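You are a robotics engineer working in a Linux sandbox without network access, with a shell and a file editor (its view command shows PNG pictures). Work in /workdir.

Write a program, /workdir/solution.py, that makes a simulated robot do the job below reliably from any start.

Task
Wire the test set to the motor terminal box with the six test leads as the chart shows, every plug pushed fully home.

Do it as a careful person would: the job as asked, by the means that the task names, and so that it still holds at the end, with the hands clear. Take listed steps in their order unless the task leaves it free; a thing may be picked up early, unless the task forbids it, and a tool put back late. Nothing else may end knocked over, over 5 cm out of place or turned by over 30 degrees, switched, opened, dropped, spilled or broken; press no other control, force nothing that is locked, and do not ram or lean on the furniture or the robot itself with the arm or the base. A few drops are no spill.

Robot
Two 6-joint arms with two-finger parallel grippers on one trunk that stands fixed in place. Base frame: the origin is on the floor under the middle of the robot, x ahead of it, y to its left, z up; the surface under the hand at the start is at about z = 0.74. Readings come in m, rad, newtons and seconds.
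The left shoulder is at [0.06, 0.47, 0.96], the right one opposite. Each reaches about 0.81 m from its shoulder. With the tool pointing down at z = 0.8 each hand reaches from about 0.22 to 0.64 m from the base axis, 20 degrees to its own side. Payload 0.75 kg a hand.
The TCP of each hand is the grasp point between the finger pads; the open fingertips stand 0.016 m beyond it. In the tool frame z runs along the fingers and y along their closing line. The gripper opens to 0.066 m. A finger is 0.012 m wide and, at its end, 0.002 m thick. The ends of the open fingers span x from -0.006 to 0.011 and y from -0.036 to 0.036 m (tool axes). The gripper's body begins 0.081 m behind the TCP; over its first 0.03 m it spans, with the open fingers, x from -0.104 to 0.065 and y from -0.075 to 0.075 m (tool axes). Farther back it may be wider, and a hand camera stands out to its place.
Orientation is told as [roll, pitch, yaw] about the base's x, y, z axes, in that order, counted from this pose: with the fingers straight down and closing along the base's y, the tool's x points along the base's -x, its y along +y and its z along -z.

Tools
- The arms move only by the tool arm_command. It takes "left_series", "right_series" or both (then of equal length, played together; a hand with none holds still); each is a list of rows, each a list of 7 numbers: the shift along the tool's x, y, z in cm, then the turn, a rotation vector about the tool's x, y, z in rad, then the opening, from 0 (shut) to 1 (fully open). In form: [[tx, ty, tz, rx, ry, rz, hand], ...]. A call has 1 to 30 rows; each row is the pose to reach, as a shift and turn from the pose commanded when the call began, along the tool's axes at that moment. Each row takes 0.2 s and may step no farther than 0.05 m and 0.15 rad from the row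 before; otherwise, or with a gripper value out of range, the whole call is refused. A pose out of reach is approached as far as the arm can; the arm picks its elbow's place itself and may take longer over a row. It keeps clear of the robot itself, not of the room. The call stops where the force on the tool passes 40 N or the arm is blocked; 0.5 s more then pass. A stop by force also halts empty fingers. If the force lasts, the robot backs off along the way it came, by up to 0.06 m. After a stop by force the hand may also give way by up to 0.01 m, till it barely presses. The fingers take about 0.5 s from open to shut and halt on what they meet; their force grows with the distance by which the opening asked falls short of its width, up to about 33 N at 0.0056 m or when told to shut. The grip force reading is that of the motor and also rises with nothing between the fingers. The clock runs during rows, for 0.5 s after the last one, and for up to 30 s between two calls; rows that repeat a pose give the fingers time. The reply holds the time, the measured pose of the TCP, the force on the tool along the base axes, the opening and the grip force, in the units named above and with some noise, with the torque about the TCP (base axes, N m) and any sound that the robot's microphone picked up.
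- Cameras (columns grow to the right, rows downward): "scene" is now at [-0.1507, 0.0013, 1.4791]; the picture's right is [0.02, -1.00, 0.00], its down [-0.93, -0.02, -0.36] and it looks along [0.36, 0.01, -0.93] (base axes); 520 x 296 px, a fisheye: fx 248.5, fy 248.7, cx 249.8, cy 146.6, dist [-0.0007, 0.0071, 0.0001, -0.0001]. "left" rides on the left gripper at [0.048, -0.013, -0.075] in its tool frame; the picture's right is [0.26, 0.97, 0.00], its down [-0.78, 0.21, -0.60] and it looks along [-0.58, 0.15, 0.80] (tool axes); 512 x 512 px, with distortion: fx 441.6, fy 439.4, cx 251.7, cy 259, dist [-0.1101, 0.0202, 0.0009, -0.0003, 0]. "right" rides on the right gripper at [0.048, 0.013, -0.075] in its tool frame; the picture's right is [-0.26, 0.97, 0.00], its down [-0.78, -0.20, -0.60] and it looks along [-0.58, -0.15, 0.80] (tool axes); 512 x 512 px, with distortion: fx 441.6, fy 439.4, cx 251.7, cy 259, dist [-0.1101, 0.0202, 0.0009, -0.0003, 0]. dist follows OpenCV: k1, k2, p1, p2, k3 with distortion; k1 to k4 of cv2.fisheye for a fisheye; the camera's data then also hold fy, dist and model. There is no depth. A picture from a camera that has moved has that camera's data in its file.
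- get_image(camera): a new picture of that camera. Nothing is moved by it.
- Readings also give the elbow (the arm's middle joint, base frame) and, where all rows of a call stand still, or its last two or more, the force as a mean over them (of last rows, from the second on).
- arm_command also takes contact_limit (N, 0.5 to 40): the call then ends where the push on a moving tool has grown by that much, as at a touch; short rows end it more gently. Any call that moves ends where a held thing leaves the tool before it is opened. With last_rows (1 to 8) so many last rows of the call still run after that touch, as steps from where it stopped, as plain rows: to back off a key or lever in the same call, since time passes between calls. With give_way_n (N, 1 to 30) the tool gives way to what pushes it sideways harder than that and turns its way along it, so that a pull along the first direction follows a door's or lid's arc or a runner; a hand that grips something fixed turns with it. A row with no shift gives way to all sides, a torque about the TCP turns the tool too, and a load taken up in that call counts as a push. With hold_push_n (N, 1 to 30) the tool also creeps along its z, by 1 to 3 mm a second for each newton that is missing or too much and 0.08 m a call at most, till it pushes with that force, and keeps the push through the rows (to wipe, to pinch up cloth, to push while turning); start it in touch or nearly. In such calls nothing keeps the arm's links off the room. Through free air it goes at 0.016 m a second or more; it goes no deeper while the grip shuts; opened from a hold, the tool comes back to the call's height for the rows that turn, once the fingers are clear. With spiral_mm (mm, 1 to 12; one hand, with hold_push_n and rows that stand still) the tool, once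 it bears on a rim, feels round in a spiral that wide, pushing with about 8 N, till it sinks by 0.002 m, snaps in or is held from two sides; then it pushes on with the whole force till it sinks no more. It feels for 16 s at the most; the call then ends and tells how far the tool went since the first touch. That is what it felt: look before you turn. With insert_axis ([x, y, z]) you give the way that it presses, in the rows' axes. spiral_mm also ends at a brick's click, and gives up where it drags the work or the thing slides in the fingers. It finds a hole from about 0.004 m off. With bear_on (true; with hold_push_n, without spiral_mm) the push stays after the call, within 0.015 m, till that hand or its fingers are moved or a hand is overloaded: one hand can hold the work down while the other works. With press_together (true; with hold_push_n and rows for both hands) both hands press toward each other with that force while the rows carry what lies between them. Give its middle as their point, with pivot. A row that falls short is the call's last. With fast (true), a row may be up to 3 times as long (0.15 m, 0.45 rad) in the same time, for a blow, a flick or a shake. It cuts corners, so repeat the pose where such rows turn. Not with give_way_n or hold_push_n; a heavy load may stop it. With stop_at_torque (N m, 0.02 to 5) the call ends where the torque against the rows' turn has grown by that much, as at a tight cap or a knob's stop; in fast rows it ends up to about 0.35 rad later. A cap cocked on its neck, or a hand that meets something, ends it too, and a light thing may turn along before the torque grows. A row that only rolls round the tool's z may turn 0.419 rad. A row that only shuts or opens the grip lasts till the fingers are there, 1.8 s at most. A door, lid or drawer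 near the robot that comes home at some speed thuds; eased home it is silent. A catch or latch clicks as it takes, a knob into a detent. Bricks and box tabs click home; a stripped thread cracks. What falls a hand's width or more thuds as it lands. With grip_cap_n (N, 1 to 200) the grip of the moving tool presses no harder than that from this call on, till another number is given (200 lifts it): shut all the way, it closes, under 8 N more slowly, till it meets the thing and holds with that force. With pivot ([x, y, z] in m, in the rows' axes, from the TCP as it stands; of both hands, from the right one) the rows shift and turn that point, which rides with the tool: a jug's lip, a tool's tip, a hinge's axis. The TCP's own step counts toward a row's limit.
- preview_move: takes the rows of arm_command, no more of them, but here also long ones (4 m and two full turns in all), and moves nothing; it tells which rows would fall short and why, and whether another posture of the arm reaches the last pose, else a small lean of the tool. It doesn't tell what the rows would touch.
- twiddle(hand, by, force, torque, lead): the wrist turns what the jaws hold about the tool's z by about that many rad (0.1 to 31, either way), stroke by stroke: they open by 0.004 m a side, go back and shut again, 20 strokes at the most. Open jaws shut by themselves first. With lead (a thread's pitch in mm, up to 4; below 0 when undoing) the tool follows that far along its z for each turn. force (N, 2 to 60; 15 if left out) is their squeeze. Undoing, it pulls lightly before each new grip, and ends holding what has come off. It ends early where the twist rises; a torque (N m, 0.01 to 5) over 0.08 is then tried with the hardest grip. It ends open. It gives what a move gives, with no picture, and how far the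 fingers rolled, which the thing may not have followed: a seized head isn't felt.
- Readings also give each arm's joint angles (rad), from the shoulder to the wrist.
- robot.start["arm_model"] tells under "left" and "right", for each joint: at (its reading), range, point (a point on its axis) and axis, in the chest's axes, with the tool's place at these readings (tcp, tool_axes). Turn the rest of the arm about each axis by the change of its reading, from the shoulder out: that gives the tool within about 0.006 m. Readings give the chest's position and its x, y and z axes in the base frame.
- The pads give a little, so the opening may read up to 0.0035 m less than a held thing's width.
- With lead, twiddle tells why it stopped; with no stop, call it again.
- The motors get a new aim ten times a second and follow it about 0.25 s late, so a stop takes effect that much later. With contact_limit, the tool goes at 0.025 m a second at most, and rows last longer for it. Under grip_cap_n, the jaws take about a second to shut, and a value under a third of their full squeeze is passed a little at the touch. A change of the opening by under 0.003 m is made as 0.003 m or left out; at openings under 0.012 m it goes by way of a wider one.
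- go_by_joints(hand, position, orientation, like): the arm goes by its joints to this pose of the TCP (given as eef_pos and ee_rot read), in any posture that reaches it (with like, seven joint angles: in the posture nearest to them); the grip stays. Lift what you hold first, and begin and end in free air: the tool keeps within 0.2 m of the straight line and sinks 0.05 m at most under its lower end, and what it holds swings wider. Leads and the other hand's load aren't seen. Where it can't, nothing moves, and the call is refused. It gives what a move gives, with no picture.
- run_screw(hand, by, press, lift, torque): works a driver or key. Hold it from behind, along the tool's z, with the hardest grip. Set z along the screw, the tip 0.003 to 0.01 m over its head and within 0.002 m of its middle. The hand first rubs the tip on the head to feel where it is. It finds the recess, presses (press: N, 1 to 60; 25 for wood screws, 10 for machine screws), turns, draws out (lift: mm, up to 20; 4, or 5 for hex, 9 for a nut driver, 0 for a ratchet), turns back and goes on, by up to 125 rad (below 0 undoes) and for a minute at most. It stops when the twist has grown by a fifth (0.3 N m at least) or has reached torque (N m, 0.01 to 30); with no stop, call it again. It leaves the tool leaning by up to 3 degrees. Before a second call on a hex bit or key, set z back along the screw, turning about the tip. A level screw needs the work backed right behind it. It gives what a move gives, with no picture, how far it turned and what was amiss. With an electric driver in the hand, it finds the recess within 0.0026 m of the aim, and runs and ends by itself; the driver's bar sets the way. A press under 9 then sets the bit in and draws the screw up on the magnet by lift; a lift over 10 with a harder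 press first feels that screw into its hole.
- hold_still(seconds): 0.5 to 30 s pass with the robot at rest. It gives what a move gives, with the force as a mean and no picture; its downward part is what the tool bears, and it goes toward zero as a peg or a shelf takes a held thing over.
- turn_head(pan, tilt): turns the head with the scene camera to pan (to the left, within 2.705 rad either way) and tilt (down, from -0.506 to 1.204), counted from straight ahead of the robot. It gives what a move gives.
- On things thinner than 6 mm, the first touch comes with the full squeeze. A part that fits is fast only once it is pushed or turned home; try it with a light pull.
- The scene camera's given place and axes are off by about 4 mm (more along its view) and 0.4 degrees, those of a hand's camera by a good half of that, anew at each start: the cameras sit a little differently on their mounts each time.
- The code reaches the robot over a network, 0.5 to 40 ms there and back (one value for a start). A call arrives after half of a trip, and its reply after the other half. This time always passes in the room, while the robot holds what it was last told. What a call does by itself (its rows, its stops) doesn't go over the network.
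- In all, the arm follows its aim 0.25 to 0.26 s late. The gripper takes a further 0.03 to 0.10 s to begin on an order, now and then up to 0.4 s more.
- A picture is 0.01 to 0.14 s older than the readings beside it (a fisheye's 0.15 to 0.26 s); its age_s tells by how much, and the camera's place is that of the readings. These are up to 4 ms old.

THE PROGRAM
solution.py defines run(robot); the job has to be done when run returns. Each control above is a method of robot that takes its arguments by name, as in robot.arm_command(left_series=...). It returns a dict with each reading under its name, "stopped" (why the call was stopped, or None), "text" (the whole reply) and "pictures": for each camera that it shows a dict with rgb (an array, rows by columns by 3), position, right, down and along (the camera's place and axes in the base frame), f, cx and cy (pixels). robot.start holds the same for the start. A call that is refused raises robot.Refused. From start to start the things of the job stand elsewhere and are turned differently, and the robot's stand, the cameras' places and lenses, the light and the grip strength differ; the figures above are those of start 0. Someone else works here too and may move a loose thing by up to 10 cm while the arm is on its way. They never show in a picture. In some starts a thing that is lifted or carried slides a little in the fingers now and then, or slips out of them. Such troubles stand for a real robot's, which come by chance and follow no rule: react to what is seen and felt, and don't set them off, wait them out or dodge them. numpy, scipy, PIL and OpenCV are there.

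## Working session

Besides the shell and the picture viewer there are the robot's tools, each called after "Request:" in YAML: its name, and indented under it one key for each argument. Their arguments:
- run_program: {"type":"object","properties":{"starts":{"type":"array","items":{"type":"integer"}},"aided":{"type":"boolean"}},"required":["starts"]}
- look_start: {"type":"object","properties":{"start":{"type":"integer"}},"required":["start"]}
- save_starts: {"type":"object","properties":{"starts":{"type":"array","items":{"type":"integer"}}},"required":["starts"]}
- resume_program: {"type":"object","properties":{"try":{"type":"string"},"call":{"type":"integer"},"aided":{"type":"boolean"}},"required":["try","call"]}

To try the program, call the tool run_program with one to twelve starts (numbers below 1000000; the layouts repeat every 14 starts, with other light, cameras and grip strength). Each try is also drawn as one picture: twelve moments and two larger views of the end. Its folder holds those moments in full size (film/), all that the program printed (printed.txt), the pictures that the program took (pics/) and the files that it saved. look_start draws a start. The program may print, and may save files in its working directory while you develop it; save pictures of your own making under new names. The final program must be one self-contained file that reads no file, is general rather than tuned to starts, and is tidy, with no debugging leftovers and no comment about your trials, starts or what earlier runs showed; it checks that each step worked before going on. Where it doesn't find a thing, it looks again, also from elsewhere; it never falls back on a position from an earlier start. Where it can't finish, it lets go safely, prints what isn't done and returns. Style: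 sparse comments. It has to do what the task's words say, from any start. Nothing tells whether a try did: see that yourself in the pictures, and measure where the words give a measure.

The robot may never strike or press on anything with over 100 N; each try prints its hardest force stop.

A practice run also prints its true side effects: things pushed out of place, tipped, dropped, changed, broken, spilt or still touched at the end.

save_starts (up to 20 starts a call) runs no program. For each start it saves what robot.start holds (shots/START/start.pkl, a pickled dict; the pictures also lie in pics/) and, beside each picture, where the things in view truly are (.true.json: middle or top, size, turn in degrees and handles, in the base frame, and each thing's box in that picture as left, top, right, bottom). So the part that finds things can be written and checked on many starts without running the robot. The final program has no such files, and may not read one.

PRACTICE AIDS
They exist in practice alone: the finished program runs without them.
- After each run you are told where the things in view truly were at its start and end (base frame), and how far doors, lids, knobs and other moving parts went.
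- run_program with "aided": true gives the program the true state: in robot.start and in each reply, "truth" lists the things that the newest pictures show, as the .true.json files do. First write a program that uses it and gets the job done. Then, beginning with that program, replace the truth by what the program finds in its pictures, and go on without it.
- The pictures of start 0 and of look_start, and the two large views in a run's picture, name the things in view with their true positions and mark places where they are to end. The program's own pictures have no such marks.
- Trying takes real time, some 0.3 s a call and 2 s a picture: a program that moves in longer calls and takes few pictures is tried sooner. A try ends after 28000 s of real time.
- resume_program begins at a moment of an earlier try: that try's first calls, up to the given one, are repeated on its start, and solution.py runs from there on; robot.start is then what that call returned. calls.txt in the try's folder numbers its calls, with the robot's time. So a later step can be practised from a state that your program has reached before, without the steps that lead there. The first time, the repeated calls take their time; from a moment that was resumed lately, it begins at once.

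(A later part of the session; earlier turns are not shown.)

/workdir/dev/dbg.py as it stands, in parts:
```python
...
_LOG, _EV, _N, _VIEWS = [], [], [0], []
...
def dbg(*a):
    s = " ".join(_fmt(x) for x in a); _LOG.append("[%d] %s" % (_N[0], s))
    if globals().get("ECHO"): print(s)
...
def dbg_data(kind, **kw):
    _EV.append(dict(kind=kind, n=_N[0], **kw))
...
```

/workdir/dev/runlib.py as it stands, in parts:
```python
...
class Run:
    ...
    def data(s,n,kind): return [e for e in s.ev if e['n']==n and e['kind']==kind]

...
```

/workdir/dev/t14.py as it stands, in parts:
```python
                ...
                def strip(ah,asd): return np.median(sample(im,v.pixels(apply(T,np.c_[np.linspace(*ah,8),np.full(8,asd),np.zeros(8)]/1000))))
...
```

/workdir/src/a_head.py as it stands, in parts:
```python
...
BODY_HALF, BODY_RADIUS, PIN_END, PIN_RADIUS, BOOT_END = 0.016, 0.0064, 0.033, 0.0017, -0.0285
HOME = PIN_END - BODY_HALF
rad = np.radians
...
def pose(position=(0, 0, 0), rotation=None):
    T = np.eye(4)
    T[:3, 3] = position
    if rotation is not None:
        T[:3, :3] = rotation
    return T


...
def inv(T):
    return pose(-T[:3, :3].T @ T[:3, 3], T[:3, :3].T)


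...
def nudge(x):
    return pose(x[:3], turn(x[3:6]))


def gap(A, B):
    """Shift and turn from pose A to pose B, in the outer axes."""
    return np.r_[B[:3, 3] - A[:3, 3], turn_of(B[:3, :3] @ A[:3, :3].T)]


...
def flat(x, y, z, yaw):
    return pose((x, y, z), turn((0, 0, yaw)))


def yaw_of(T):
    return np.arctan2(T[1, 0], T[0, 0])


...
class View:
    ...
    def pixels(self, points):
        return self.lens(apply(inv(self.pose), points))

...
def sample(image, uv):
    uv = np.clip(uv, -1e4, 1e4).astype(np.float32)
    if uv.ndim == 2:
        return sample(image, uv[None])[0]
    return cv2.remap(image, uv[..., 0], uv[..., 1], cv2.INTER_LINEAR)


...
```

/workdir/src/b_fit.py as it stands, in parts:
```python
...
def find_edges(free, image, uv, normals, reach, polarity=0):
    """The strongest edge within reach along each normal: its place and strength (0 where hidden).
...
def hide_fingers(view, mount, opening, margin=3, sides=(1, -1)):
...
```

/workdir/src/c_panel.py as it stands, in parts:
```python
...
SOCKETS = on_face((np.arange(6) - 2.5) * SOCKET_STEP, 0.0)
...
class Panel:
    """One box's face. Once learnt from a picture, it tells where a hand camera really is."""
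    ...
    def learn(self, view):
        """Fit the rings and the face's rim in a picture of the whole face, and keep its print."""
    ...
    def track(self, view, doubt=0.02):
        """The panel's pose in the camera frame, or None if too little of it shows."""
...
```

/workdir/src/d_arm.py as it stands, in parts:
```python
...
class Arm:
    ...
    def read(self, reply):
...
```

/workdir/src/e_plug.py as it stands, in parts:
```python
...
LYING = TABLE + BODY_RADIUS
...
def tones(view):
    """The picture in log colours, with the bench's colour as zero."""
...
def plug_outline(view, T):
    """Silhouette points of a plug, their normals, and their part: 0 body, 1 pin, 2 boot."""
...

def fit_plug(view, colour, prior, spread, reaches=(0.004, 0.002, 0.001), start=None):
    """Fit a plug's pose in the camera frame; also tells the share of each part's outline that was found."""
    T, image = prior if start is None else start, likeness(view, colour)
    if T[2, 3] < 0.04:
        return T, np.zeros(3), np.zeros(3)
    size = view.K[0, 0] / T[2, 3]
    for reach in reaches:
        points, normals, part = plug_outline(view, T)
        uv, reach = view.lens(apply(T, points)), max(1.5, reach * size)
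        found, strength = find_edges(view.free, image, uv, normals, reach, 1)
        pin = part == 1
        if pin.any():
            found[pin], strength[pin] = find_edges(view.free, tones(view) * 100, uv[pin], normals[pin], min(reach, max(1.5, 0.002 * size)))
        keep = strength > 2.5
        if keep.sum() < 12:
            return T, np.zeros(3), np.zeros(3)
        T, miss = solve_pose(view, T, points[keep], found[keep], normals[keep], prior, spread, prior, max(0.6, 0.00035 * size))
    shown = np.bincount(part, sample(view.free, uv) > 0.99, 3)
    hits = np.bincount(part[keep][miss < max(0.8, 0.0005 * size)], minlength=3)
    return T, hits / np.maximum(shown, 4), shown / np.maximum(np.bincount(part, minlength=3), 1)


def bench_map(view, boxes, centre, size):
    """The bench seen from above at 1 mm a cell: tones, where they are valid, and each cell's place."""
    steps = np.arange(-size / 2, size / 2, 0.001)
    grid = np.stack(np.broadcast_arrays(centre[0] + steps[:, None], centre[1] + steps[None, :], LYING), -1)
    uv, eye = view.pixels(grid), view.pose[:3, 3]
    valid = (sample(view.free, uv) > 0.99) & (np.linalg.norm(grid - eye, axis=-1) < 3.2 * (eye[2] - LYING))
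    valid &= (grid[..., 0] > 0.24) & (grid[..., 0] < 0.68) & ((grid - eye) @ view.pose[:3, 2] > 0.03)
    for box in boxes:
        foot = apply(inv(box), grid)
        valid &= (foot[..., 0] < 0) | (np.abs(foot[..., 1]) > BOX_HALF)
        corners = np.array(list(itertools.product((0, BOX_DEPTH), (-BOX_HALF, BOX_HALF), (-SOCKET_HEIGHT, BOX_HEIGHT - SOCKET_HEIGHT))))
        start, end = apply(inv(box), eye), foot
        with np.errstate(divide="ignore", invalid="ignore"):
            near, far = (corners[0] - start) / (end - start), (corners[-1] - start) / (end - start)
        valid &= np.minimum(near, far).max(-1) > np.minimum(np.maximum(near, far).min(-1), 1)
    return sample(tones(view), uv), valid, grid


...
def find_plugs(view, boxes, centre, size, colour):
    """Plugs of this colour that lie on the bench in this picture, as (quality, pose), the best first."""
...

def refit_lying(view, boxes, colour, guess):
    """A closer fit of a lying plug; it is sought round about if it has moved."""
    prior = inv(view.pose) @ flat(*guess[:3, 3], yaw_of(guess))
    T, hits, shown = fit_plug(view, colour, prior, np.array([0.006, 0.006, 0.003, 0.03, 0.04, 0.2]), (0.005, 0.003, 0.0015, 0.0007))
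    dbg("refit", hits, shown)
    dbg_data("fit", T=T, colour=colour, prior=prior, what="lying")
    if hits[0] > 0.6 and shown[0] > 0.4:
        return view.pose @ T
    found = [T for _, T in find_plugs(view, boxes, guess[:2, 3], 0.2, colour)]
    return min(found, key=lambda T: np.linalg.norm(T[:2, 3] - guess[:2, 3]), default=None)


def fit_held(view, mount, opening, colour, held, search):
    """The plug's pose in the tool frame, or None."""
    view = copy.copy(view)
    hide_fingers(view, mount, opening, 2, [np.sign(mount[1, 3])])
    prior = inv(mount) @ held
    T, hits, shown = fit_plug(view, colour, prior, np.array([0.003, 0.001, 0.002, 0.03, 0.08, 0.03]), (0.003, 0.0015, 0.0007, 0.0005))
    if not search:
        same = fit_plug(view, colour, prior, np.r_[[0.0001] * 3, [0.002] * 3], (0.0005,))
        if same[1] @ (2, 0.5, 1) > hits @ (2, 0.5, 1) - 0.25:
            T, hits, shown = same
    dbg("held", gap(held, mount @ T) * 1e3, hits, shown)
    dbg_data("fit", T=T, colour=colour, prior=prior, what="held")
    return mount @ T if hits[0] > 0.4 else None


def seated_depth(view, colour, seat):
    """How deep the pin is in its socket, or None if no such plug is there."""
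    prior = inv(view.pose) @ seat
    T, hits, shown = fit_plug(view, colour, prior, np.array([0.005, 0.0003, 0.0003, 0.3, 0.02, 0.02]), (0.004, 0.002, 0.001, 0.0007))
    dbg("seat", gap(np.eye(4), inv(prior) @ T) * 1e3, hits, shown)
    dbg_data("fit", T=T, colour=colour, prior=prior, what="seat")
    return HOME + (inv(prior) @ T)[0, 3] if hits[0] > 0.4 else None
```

View /workdir/dev/v.png

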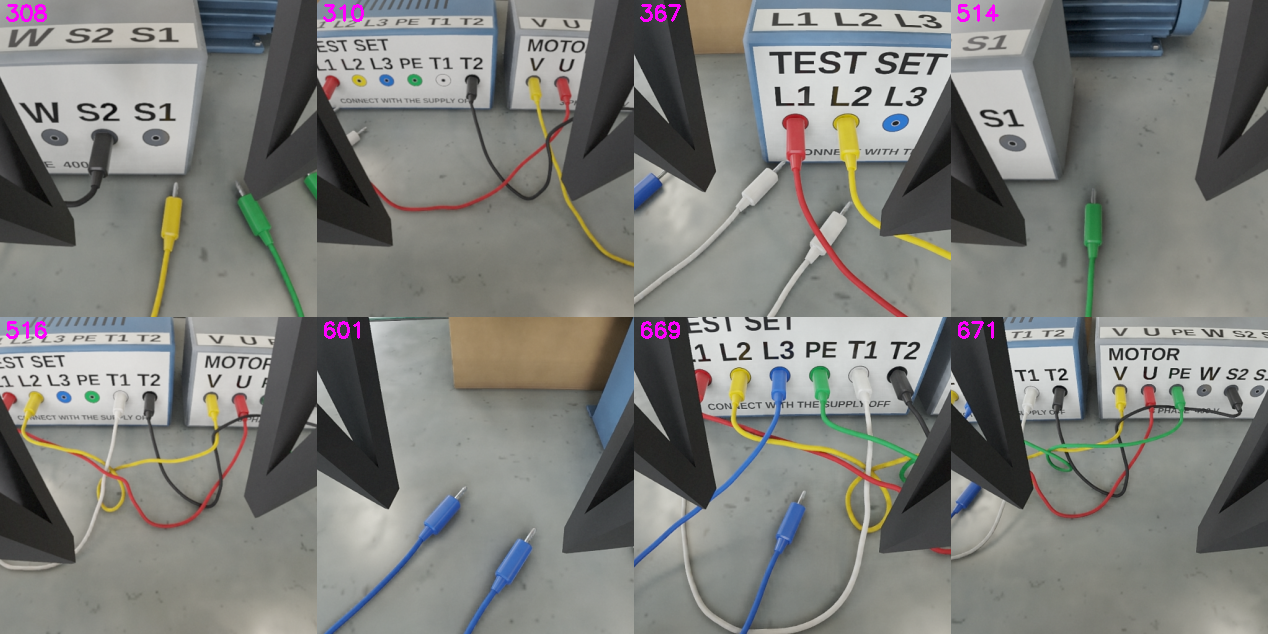

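```bash
cd /workdir && grep -E "\] (feel|tip -0.001)" runs/010_start0/log.txt | cut -c1-70 | awk '{printf "%s; ", $0} END{print ""}' | sed 's/  */ /g' | cut -c1-3300; grep -E "^\[(188|430|431|433|437|438)\]   mv" runs/010_start0/log.txt | cut -c1-420; grep -E "\] push" runs/010_start0/log.txt | head -24 | cut -c1-50 | awk '{printf "%s; ", $0} END{print ""}' | sed 's/  */ /g'
```

```text
[59] tip -0.001 [-1. -1.1 2.1]; [61] feel 0 [ 1.7 -0.2 1.6] [-7.5 -4.6 1.5]; [63] feel 1 [3.6 0.1 0.7] [-7.2 -3.7 1.5]; [99] tip -0.001 [-1.4 0.6 0.3]; [101] feel 0 [ 2.4 -0.4 0.2] [-3.3 -2.6 1.4]; [103] feel 1 [4.9 0.1 0. ] [-11.4 -13.2 1.8]; [143] tip -0.001 [-1.1 -0.6 0.2]; [145] feel 0 [1.6 0.2 0.8] [-6.6 3.3 1.5]; [147] feel 1 [ 3.4 -0. 0.4] [-6.6 3.6 1.6]; [149] feel 2 [ 4.8 -0. 0.3] [-6.6 3.1 4.1]; [228] tip -0.001 [ 0.4482 -0.7165 0.6765]; [230] feel 0 [2.4 0.1 0.4] [-7.2 -6.5 1.3]; [232] feel 1 [3.3 0.1 0.4] [-6.9 -5.2 2.4]; [234] feel 2 [3.6 0.1 0.4] [-8.8 -7.2 2.2]; [272] tip -0.001 [-2.4 0.3 0.6]; [274] feel 0 [ 2.1 -0.5 1.1] [-9.2 -9.3 1.5]; [276] feel 1 [ 4.7 -0.1 0.2] [-9.1 -8.5 0.9]; [345] tip -0.001 [-0.2108 0.0378 -0.049 ]; [347] feel 0 [2.6 0. 0.3] [-5.4 2.3 1.9]; [349] feel 1 [3.4 0.1 0.2] [-9.1 4.8 2.2]; [351] feel 2 [3.9 0.1 0.2] [-9.9 5.3 3.5]; [399] tip -0.001 [-1.5 0.6 -1.6]; [401] feel 0 [ 0.2312 0.0888 -0.1266] [-9.9 8.7 4.2]; [403] feel 1 [ 3.4 -0. 0.6] [-9.3 8.1 2.3]; [405] feel 2 [ 6. -0. 0.6] [-11.2 9.5 3.9]; [494] tip -0.001 [-0.3387 0.4124 0.3754]; [496] feel 0 [ 2.4 -0.2 0.6] [-1.4 0.5 2.7]; [498] feel 1 [ 4.3 0.1 -0. ] [-9.7 -6.7 1.3]; [581] tip -0.001 [ 0.6 -0.7 -1.6]; [583] feel 0 [ 1.2 -0.9 -0.9] [-12.9 9.8 3.1]; [585] feel 1 [ 3.8 -0.1 0.3] [-0.4 -1.9 -5.3]; [647] tip -0.001 [-2.3 0.5 0.2]; [649] feel 0 [1.5 0.5 1.1] [-5. 2.9 1.6]; [651] feel 1 [3.8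 0. 0.2] [-7.3 5.7 1.8]; [726] tip -0.001 [-0.8177 -0.8879 0.6591]; [728] feel 0 [ 2. -0.4 0.5] [-8.4 -5.2 2. ]; [730] feel 1 [4.6 0.1 0.3] [-8.8 -5. 2.7]; 
[188]   mv left [322.6  31.8 876.9] q [1.04, 0.64, 1.24, -0.05, 1.27, 0.77] lag [-0.5 -7.9 13. ] F [  5.5 -10.2  -1.8] op 0.0655  stops so far: 2
[430]   mv left [483.6 248.6 795.5] q [0.66, 0.56, 1.87, -1.04, 0.52, 1.65] lag [ 11.1   4.6 -43.1] F [-10.7   5.1  10.8] op 0.0226 stopped in row 2 (left hand): the force on the tool passed its limit at 41 N (the readings are from after the stop); the commanded pose is now the measured one stops so far: 3, the hardest at 41 N stopped in row 2 (left hand): the force on the tool passed its limit at 41 N (the readings 
[431]   mv left [456.6 251.5 853. ] q [0.53, 0.54, 1.53, -0.07, 1.15, 0.3] lag [ 3.5 -1.  11. ] F [-6.9  3.8  1.1] op 0.0659  stops so far: 3, the hardest at 41 N
[433]   mv left [279.6 -25.6 922.4] q [1.17, 0.76, 0.87, -0.05, 1.56, 0.9] lag [ 2.1 -3.1 15.1] F [-4.4 11.3 -1.3] op 0.0659  stops so far: 3, the hardest at 41 N
[437]   mv left [484.6 247.5 799. ] q [0.64, 0.55, 1.85, -0.93, 0.52, 1.54] lag [ -3.3   6.7 -25.1] F [-6.6  2.1  9.4] op 0.023 stopped in row 3 (left hand): the force on the tool passed its limit at 44 N (the readings are from after the stop); the commanded pose is now the measured one stops so far: 4, the hardest at 44 N stopped in row 3 (left hand): the force on the tool passed its limit at 44 N (the readings are 
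[438]   mv left [454.  252.6 858.8] q [0.51, 0.51, 1.54, -0.03, 1.13, 0.22] lag [ 5.2 -1.2 10.9] F [-7.3  3.5  0.3] op 0.0659  stops so far: 4, the hardest at 44 N
[65] push 6 6.504 [-10. -4.5 0.3]; [67] push 11 10.86 [-16.7 -4.7 0.5]; [69] push 16 12.58 [-23.4 -6.6 2.5]; [71] push 20 17.44 [-22.1 -4.5 -1.5]; [73] push 23 17.47 [-15.3 2.1 -3.5]; [105] push 6 6.776 [-10.7 -7.3 1.4]; [107] push 11 11.07 [-16.9 -10.8 -0.1]; [109] push 16 14.13 [-24.8 -14.2 1. ]; [111] push 20 16.83 [-25.4 -11.9 -1.1]; [113] push 23 17.1 [-24. -6.8 -2.1]; [151] push 6 6.458 [-11.2 3.4 1.7]; [153] push 11 9.803 [-10.4 1.4 -0.4]; [155] push 16 11.63 [-17.6 2. 0.2]; [157] push 20 14.2 [-21.7 3.4 -1.1]; [159] push 23 16.43 [-25.5 3.2 -0.3]; [161] push 26 16.44 [-26.9 2.1 -1.3]; [236] push 6 5.32 [-11.5 -6.8 1.9]; [238] push 11 9.178 [-12.4 -5.3 -1.3]; [240] push 16 11 [-17.9 -5.7 -0.4]; [242] push 20 15.07 [-19.7 -5.1 -1.6]; [244] push 23 16.05 [-26.7 -7.5 0. ]; [246] push 26 16.02 [-29.4 -7.7 -0.3]; [278] push 6 9.718 [-12.7 -8.6 0.1]; [280] push 11 12.28 [-20. -10.3 0.9]; 
```

```bash
cd /workdir && python - <<'E'
s=open('/workdir/src/e_plug.py').read()
a=s.index("def refit_lying")
s=s[:a]+'''def refit_lying(view, boxes, colour, guess):
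    """A closer fit of a lying plug; it is sought round about if it has moved."""
    starts = [(0, 0, 0), (5, 0, 0), (-5, 0, 0), (5, 0, -5), (-5, 0, 5), (0, 5, 0), (0, -5, 0), (0, 0, -6), (0, 0, 6)]
    for wider in (False, True):
        if wider:
            found = [T for _, T in find_plugs(view, boxes, guess[:2, 3], 0.24, colour)]
            guess = min(found, key=lambda T: np.linalg.norm(T[:2, 3] - guess[:2, 3]), default=None)
            if guess is None:
                break
        prior = inv(view.pose) @ flat(*guess[:2, 3], (guess[2, 3] + LYING) / 2, yaw_of(guess))
        T, hits, shown = search_plug(view, colour, prior, np.array([0.006, 0.006, 0.003, 0.03, 0.05, 0.2]), (0.004, 0.002, 0.001, 0.0007), starts)
        dbg("refit", hits, shown)
        dbg_data("fit", T=T, colour=colour, prior=prior, what="lying")
        if hits[0] > 0.55 and shown[0] > 0.4 and (view.pose @ T)[:3, 0] @ guess[:3, 0] > 0.8:
            return view.pose @ T
    return None


def fit_held(view, mount, opening, colour, held, fresh):
    """The plug's pose in the tool frame, or None. Unless freshly taken, it has to move clearly to count as moved."""
    view = copy.copy(view)
    hide_fingers(view, mount, opening, 2, [np.sign(mount[1, 3])])
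    prior = inv(mount) @ held
    starts = [(0, 0, 0)] + [(x, 0, z, pitch) for pitch in (0, 0.25, -0.25) for x, z in ((0, 0), (5, 0), (-5, 0), (4, -4), (-4, 4))][1:]
    T, hits, shown = search_plug(view, colour, prior, np.array([0.003, 0.001, 0.002, 0.03, 0.08, 0.03]), (0.003, 0.0015, 0.0007, 0.0005), starts, 0.8)
    if not fresh:
        same = fit_plug(view, colour, prior, np.r_[[0.0001] * 3, [0.002] * 3], (0.0005,))
        if merit(same) > merit((T, hits, shown)) - 0.07:
            T, hits, shown = same
    dbg("held", gap(held, mount @ T) * 1e3, hits, shown)
    dbg_data("fit", T=T, colour=colour, prior=prior, what="held")
    return mount @ T if hits[0] > 0.4 else None


def seated_depth(view, colour, seat):
    """How deep the pin is in its socket, or None if no such plug shows there."""
    prior = inv(view.pose) @ seat
    T, hits, shown = search_plug(view, colour, prior, np.array([0.005, 0.0003, 0.0003, 0.3, 0.02, 0.02]), (0.003, 0.0015, 0.001, 0.0007),
                                 [(0, 0, 0), (-4, 0, 0), (-8, 0, 0)], 0.75, pin=False)
    dbg("seat", gap(np.eye(4), inv(prior) @ T) * 1e3, hits, shown)
    dbg_data("fit", T=T, colour=colour, prior=prior, what="seat")
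    return HOME + (inv(prior) @ T)[0, 3] if hits[0] > 0.4 and shown[0] > 0.5 else None


'''
s=s.replace('''def bench_map(''','''def merit(fit):
    _, hits, shown = fit
    weights = np.array([0.6, 0.15, 0.25]) * (shown > 0.25)
    return hits @ weights / max(weights.sum(), 0.6)


def search_plug(view, colour, prior, spread, reaches, starts, enough=0.93, pin=True):
    """The best fit from several starts, each a shift in mm and perhaps a pitch in rad."""
    best = None
    for x, y, z, *pitch in starts:
        start = prior @ nudge([x / 1000, y / 1000, z / 1000, 0, sum(pitch), 0])
        fit = fit_plug(view, colour, prior, spread, reaches, start, pin)
        if best is None or merit(fit) > merit(best) + 0.02:
            best = fit
        if merit(best) > enough:
            break
    return best


def bench_map(''')
s=s.replace("reaches=(0.004, 0.002, 0.001), start=None):","reaches, start=None, pin=True):")
s=s.replace('''        points, normals, part = plug_outline(view, T)
        uv, reach''','''        points, normals, part = plug_outline(view, T)
        if not pin:
            points, normals, part = (column[(part != 1) & (points[:, 0] < BODY_HALF - 0.002)] for column in (points, normals, part))
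        uv, reach''')
s=s.replace('''        pin = part == 1
        if pin.any():
            found[pin], strength[pin] = find_edges(view.free, tones(view) * 100, uv[pin], normals[pin], min(reach, max(1.5, 0.002 * size)))
''','''        metal = part == 1
        if metal.any():
            found[metal], strength[metal] = find_edges(view.free, tones(view) * 100, uv[metal], normals[metal], min(reach, max(1.5, 0.002 * size)))
''')
open('/workdir/src/e_plug.py','w').write(s)
E
grep "panels" runs/010_start0/log.txt | cut -c1-140
cat > dev/t16.py <<'E'
exec(open('/workdir/dev/runlib.py').read())
import re,time
R=Run('010'); line=[l for l in open(R.dir+'/log.txt') if '] panels' in l][0]
x=np.array(re.findall(r'\[([^\]]*)\]',line)[2].split(),float).reshape(2,3); B=[flat(a,b,0.795,c) for a,b,c in x]
P=[Panel(T) for T in B]
for p,n in zip(P,(6,14)): p.learn(R.view(n))
W={(1,4):('black',76),(0,5):('black',116),(0,0):('red',164),(1,1):('red',249),(1,0):('yellow',305),(0,1):('yellow',364),(0,4):('white',416),(1,2):('green',511),(0,3):('green',598),(0,2):('blue',666),(1,3):('blue',743)}
res={}
for n in sorted(R.files):
    v=R.view(n)
    if v.opening<0.02: continue
    for k in (0,1):
        ss=[s for s,(c,n0) in W.items() if s[0]==k and (n==n0 or n>n0 and v.opening>0.05)]
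        seats={s:B[k]@pose(SOCKETS[s[1]]+(HOME-PIN_END,0,0)) for s in ss}
        ss=[s for s in ss if np.linalg.norm(seats[s][:3,3]-v.pose[:3,3])<0.26 and sample(v.free,v.pixels(seats[s][None,:3,3]))[0]>0.9]
        if not ss: continue
        T=P[k].track(v)
        if T is None: continue
        v.pose=B[k]@inv(T)
        for s in ss:
            d=seated_depth(v,W[s][0],seats[s]); res.setdefault((s,W[s][0]),[]).append('%s%s'%('*' if v.opening<0.05 else '', 'None' if d is None else '%.1f'%(d*1e3)))
for k,r in res.items(): print(k,' '.join(r[:22]))
out=[];t=time.time()
for n in sorted(R.files):
    for d in R.data(n,'fit')[-1:]:
        v=R.view(n)
        if d['what']=='lying':
            T=refit_lying(v,B,d['colour'],v.pose@d['prior']); h=[l for l in _LOG if 'refit' in l][-1].split('[')[2].split()[0]
            out.append('%d%s z%s h%.2f'%(n,d['colour'][:3],'--' if T is None else '%.0f'%((T[2,3]-LYING)*1e3),float(h.strip(']'))))
print('; '.join(out),time.time()-t)
v=R.view(545); d=R.data(545,'fit')[0]; _LOG.clear(); print(fit_held(v,v.mount,v.opening,'green',v.mount@d['prior'],True) is not None,_LOG)
E
python dev/t16.py
```

```text
[20] panels [ 0.548  0.141  0.     0.548 -0.131  0.   ] [ 0.5375  0.1361 -0.0001  0.5366 -0.1338 -0.0035] [[0], [0, 1], [0], [1], [0, 1], [1
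((1, 4), 'black') *16.8 17.4 17.6
((0, 5), 'black') *17.2 17.6 17.2 18.3 17.1
((0, 0), 'red') *17.2 17.2 17.1 16.7 17.1 17.0 17.1 16.9 17.1
((1, 1), 'red') *18.0
((1, 0), 'yellow') *17.6
((0, 1), 'yellow') *17.0 17.4 17.3 17.4 17.0 16.9 17.0 17.1 17.2
((0, 4), 'white') *16.9
((1, 2), 'green') *17.4
((0, 3), 'green') *17.4
((0, 2), 'blue') *17.3
((1, 3), 'blue') *17.7
41bla z-2 h1.00; 43bla z-1 h1.00; 81bla z-1 h1.00; 83bla z-1 h0.99; 125red z0 h1.00; 127red z1 h1.00; 173red z1 h0.80; 175red z-1 h0.80; 193red z1 h1.00; 195red z1 h1.00; 210red z4 h1.00; 212red z5 h1.00; 254yel z1 h1.00; 256yel z1 h1.00; 312yel z1 h1.00; 314yel z0 h1.00; 329yel z4 h1.00; 373whi z2 h0.80; 375whi z2 h0.88; 381whi z2 h0.90; 383whi z2 h1.00; 423whi z-6 h0.62; 425whi z4 h1.00; 427whi z3 h1.00; 429whi z7 h1.00; 436whi z7 h1.00; 443whi z1 h0.80; 450whi z-- h0.53; 452whi z-4 h1.00; 454whi z-4 h1.00; 456whi z-4 h1.00; 463whi z-2 h0.59; 465whi z-6 h1.00; 467whi z-6 h1.00; 469whi z-6 h1.00; 476gre z-0 h1.00; 478gre z-0 h1.00; 518gre z2 h1.00; 520gre z1 h1.00; 535gre z9 h0.90; 537gre z7 h0.60; 539gre z5 h0.80; 541gre z6 h0.70; 559gre z2 h0.99; 561gre z1 h1.00; 563gre z1 h1.00; 565gre z1 h1.00; 603blu z1 h1.00; 605blu z2 h1.00; 607blu z2 h1.00; 625blu z2 h1.00; 627blu z2 h1.00; 629blu z2 h1.00; 631blu z2 h1.00; 673blu z1 h1.00; 675blu z0 h1.00; 690blu z1 h1.00; 692blu z1 h1.00; 708blu z1 h1.00; 710blu z1 h1.00 9.896167278289795
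True ['[0] held [-10.    0.2   3.7 -26.1 120.1   5.1] [0.8 1.  1. ] [0.8 1.  1. ]']
```

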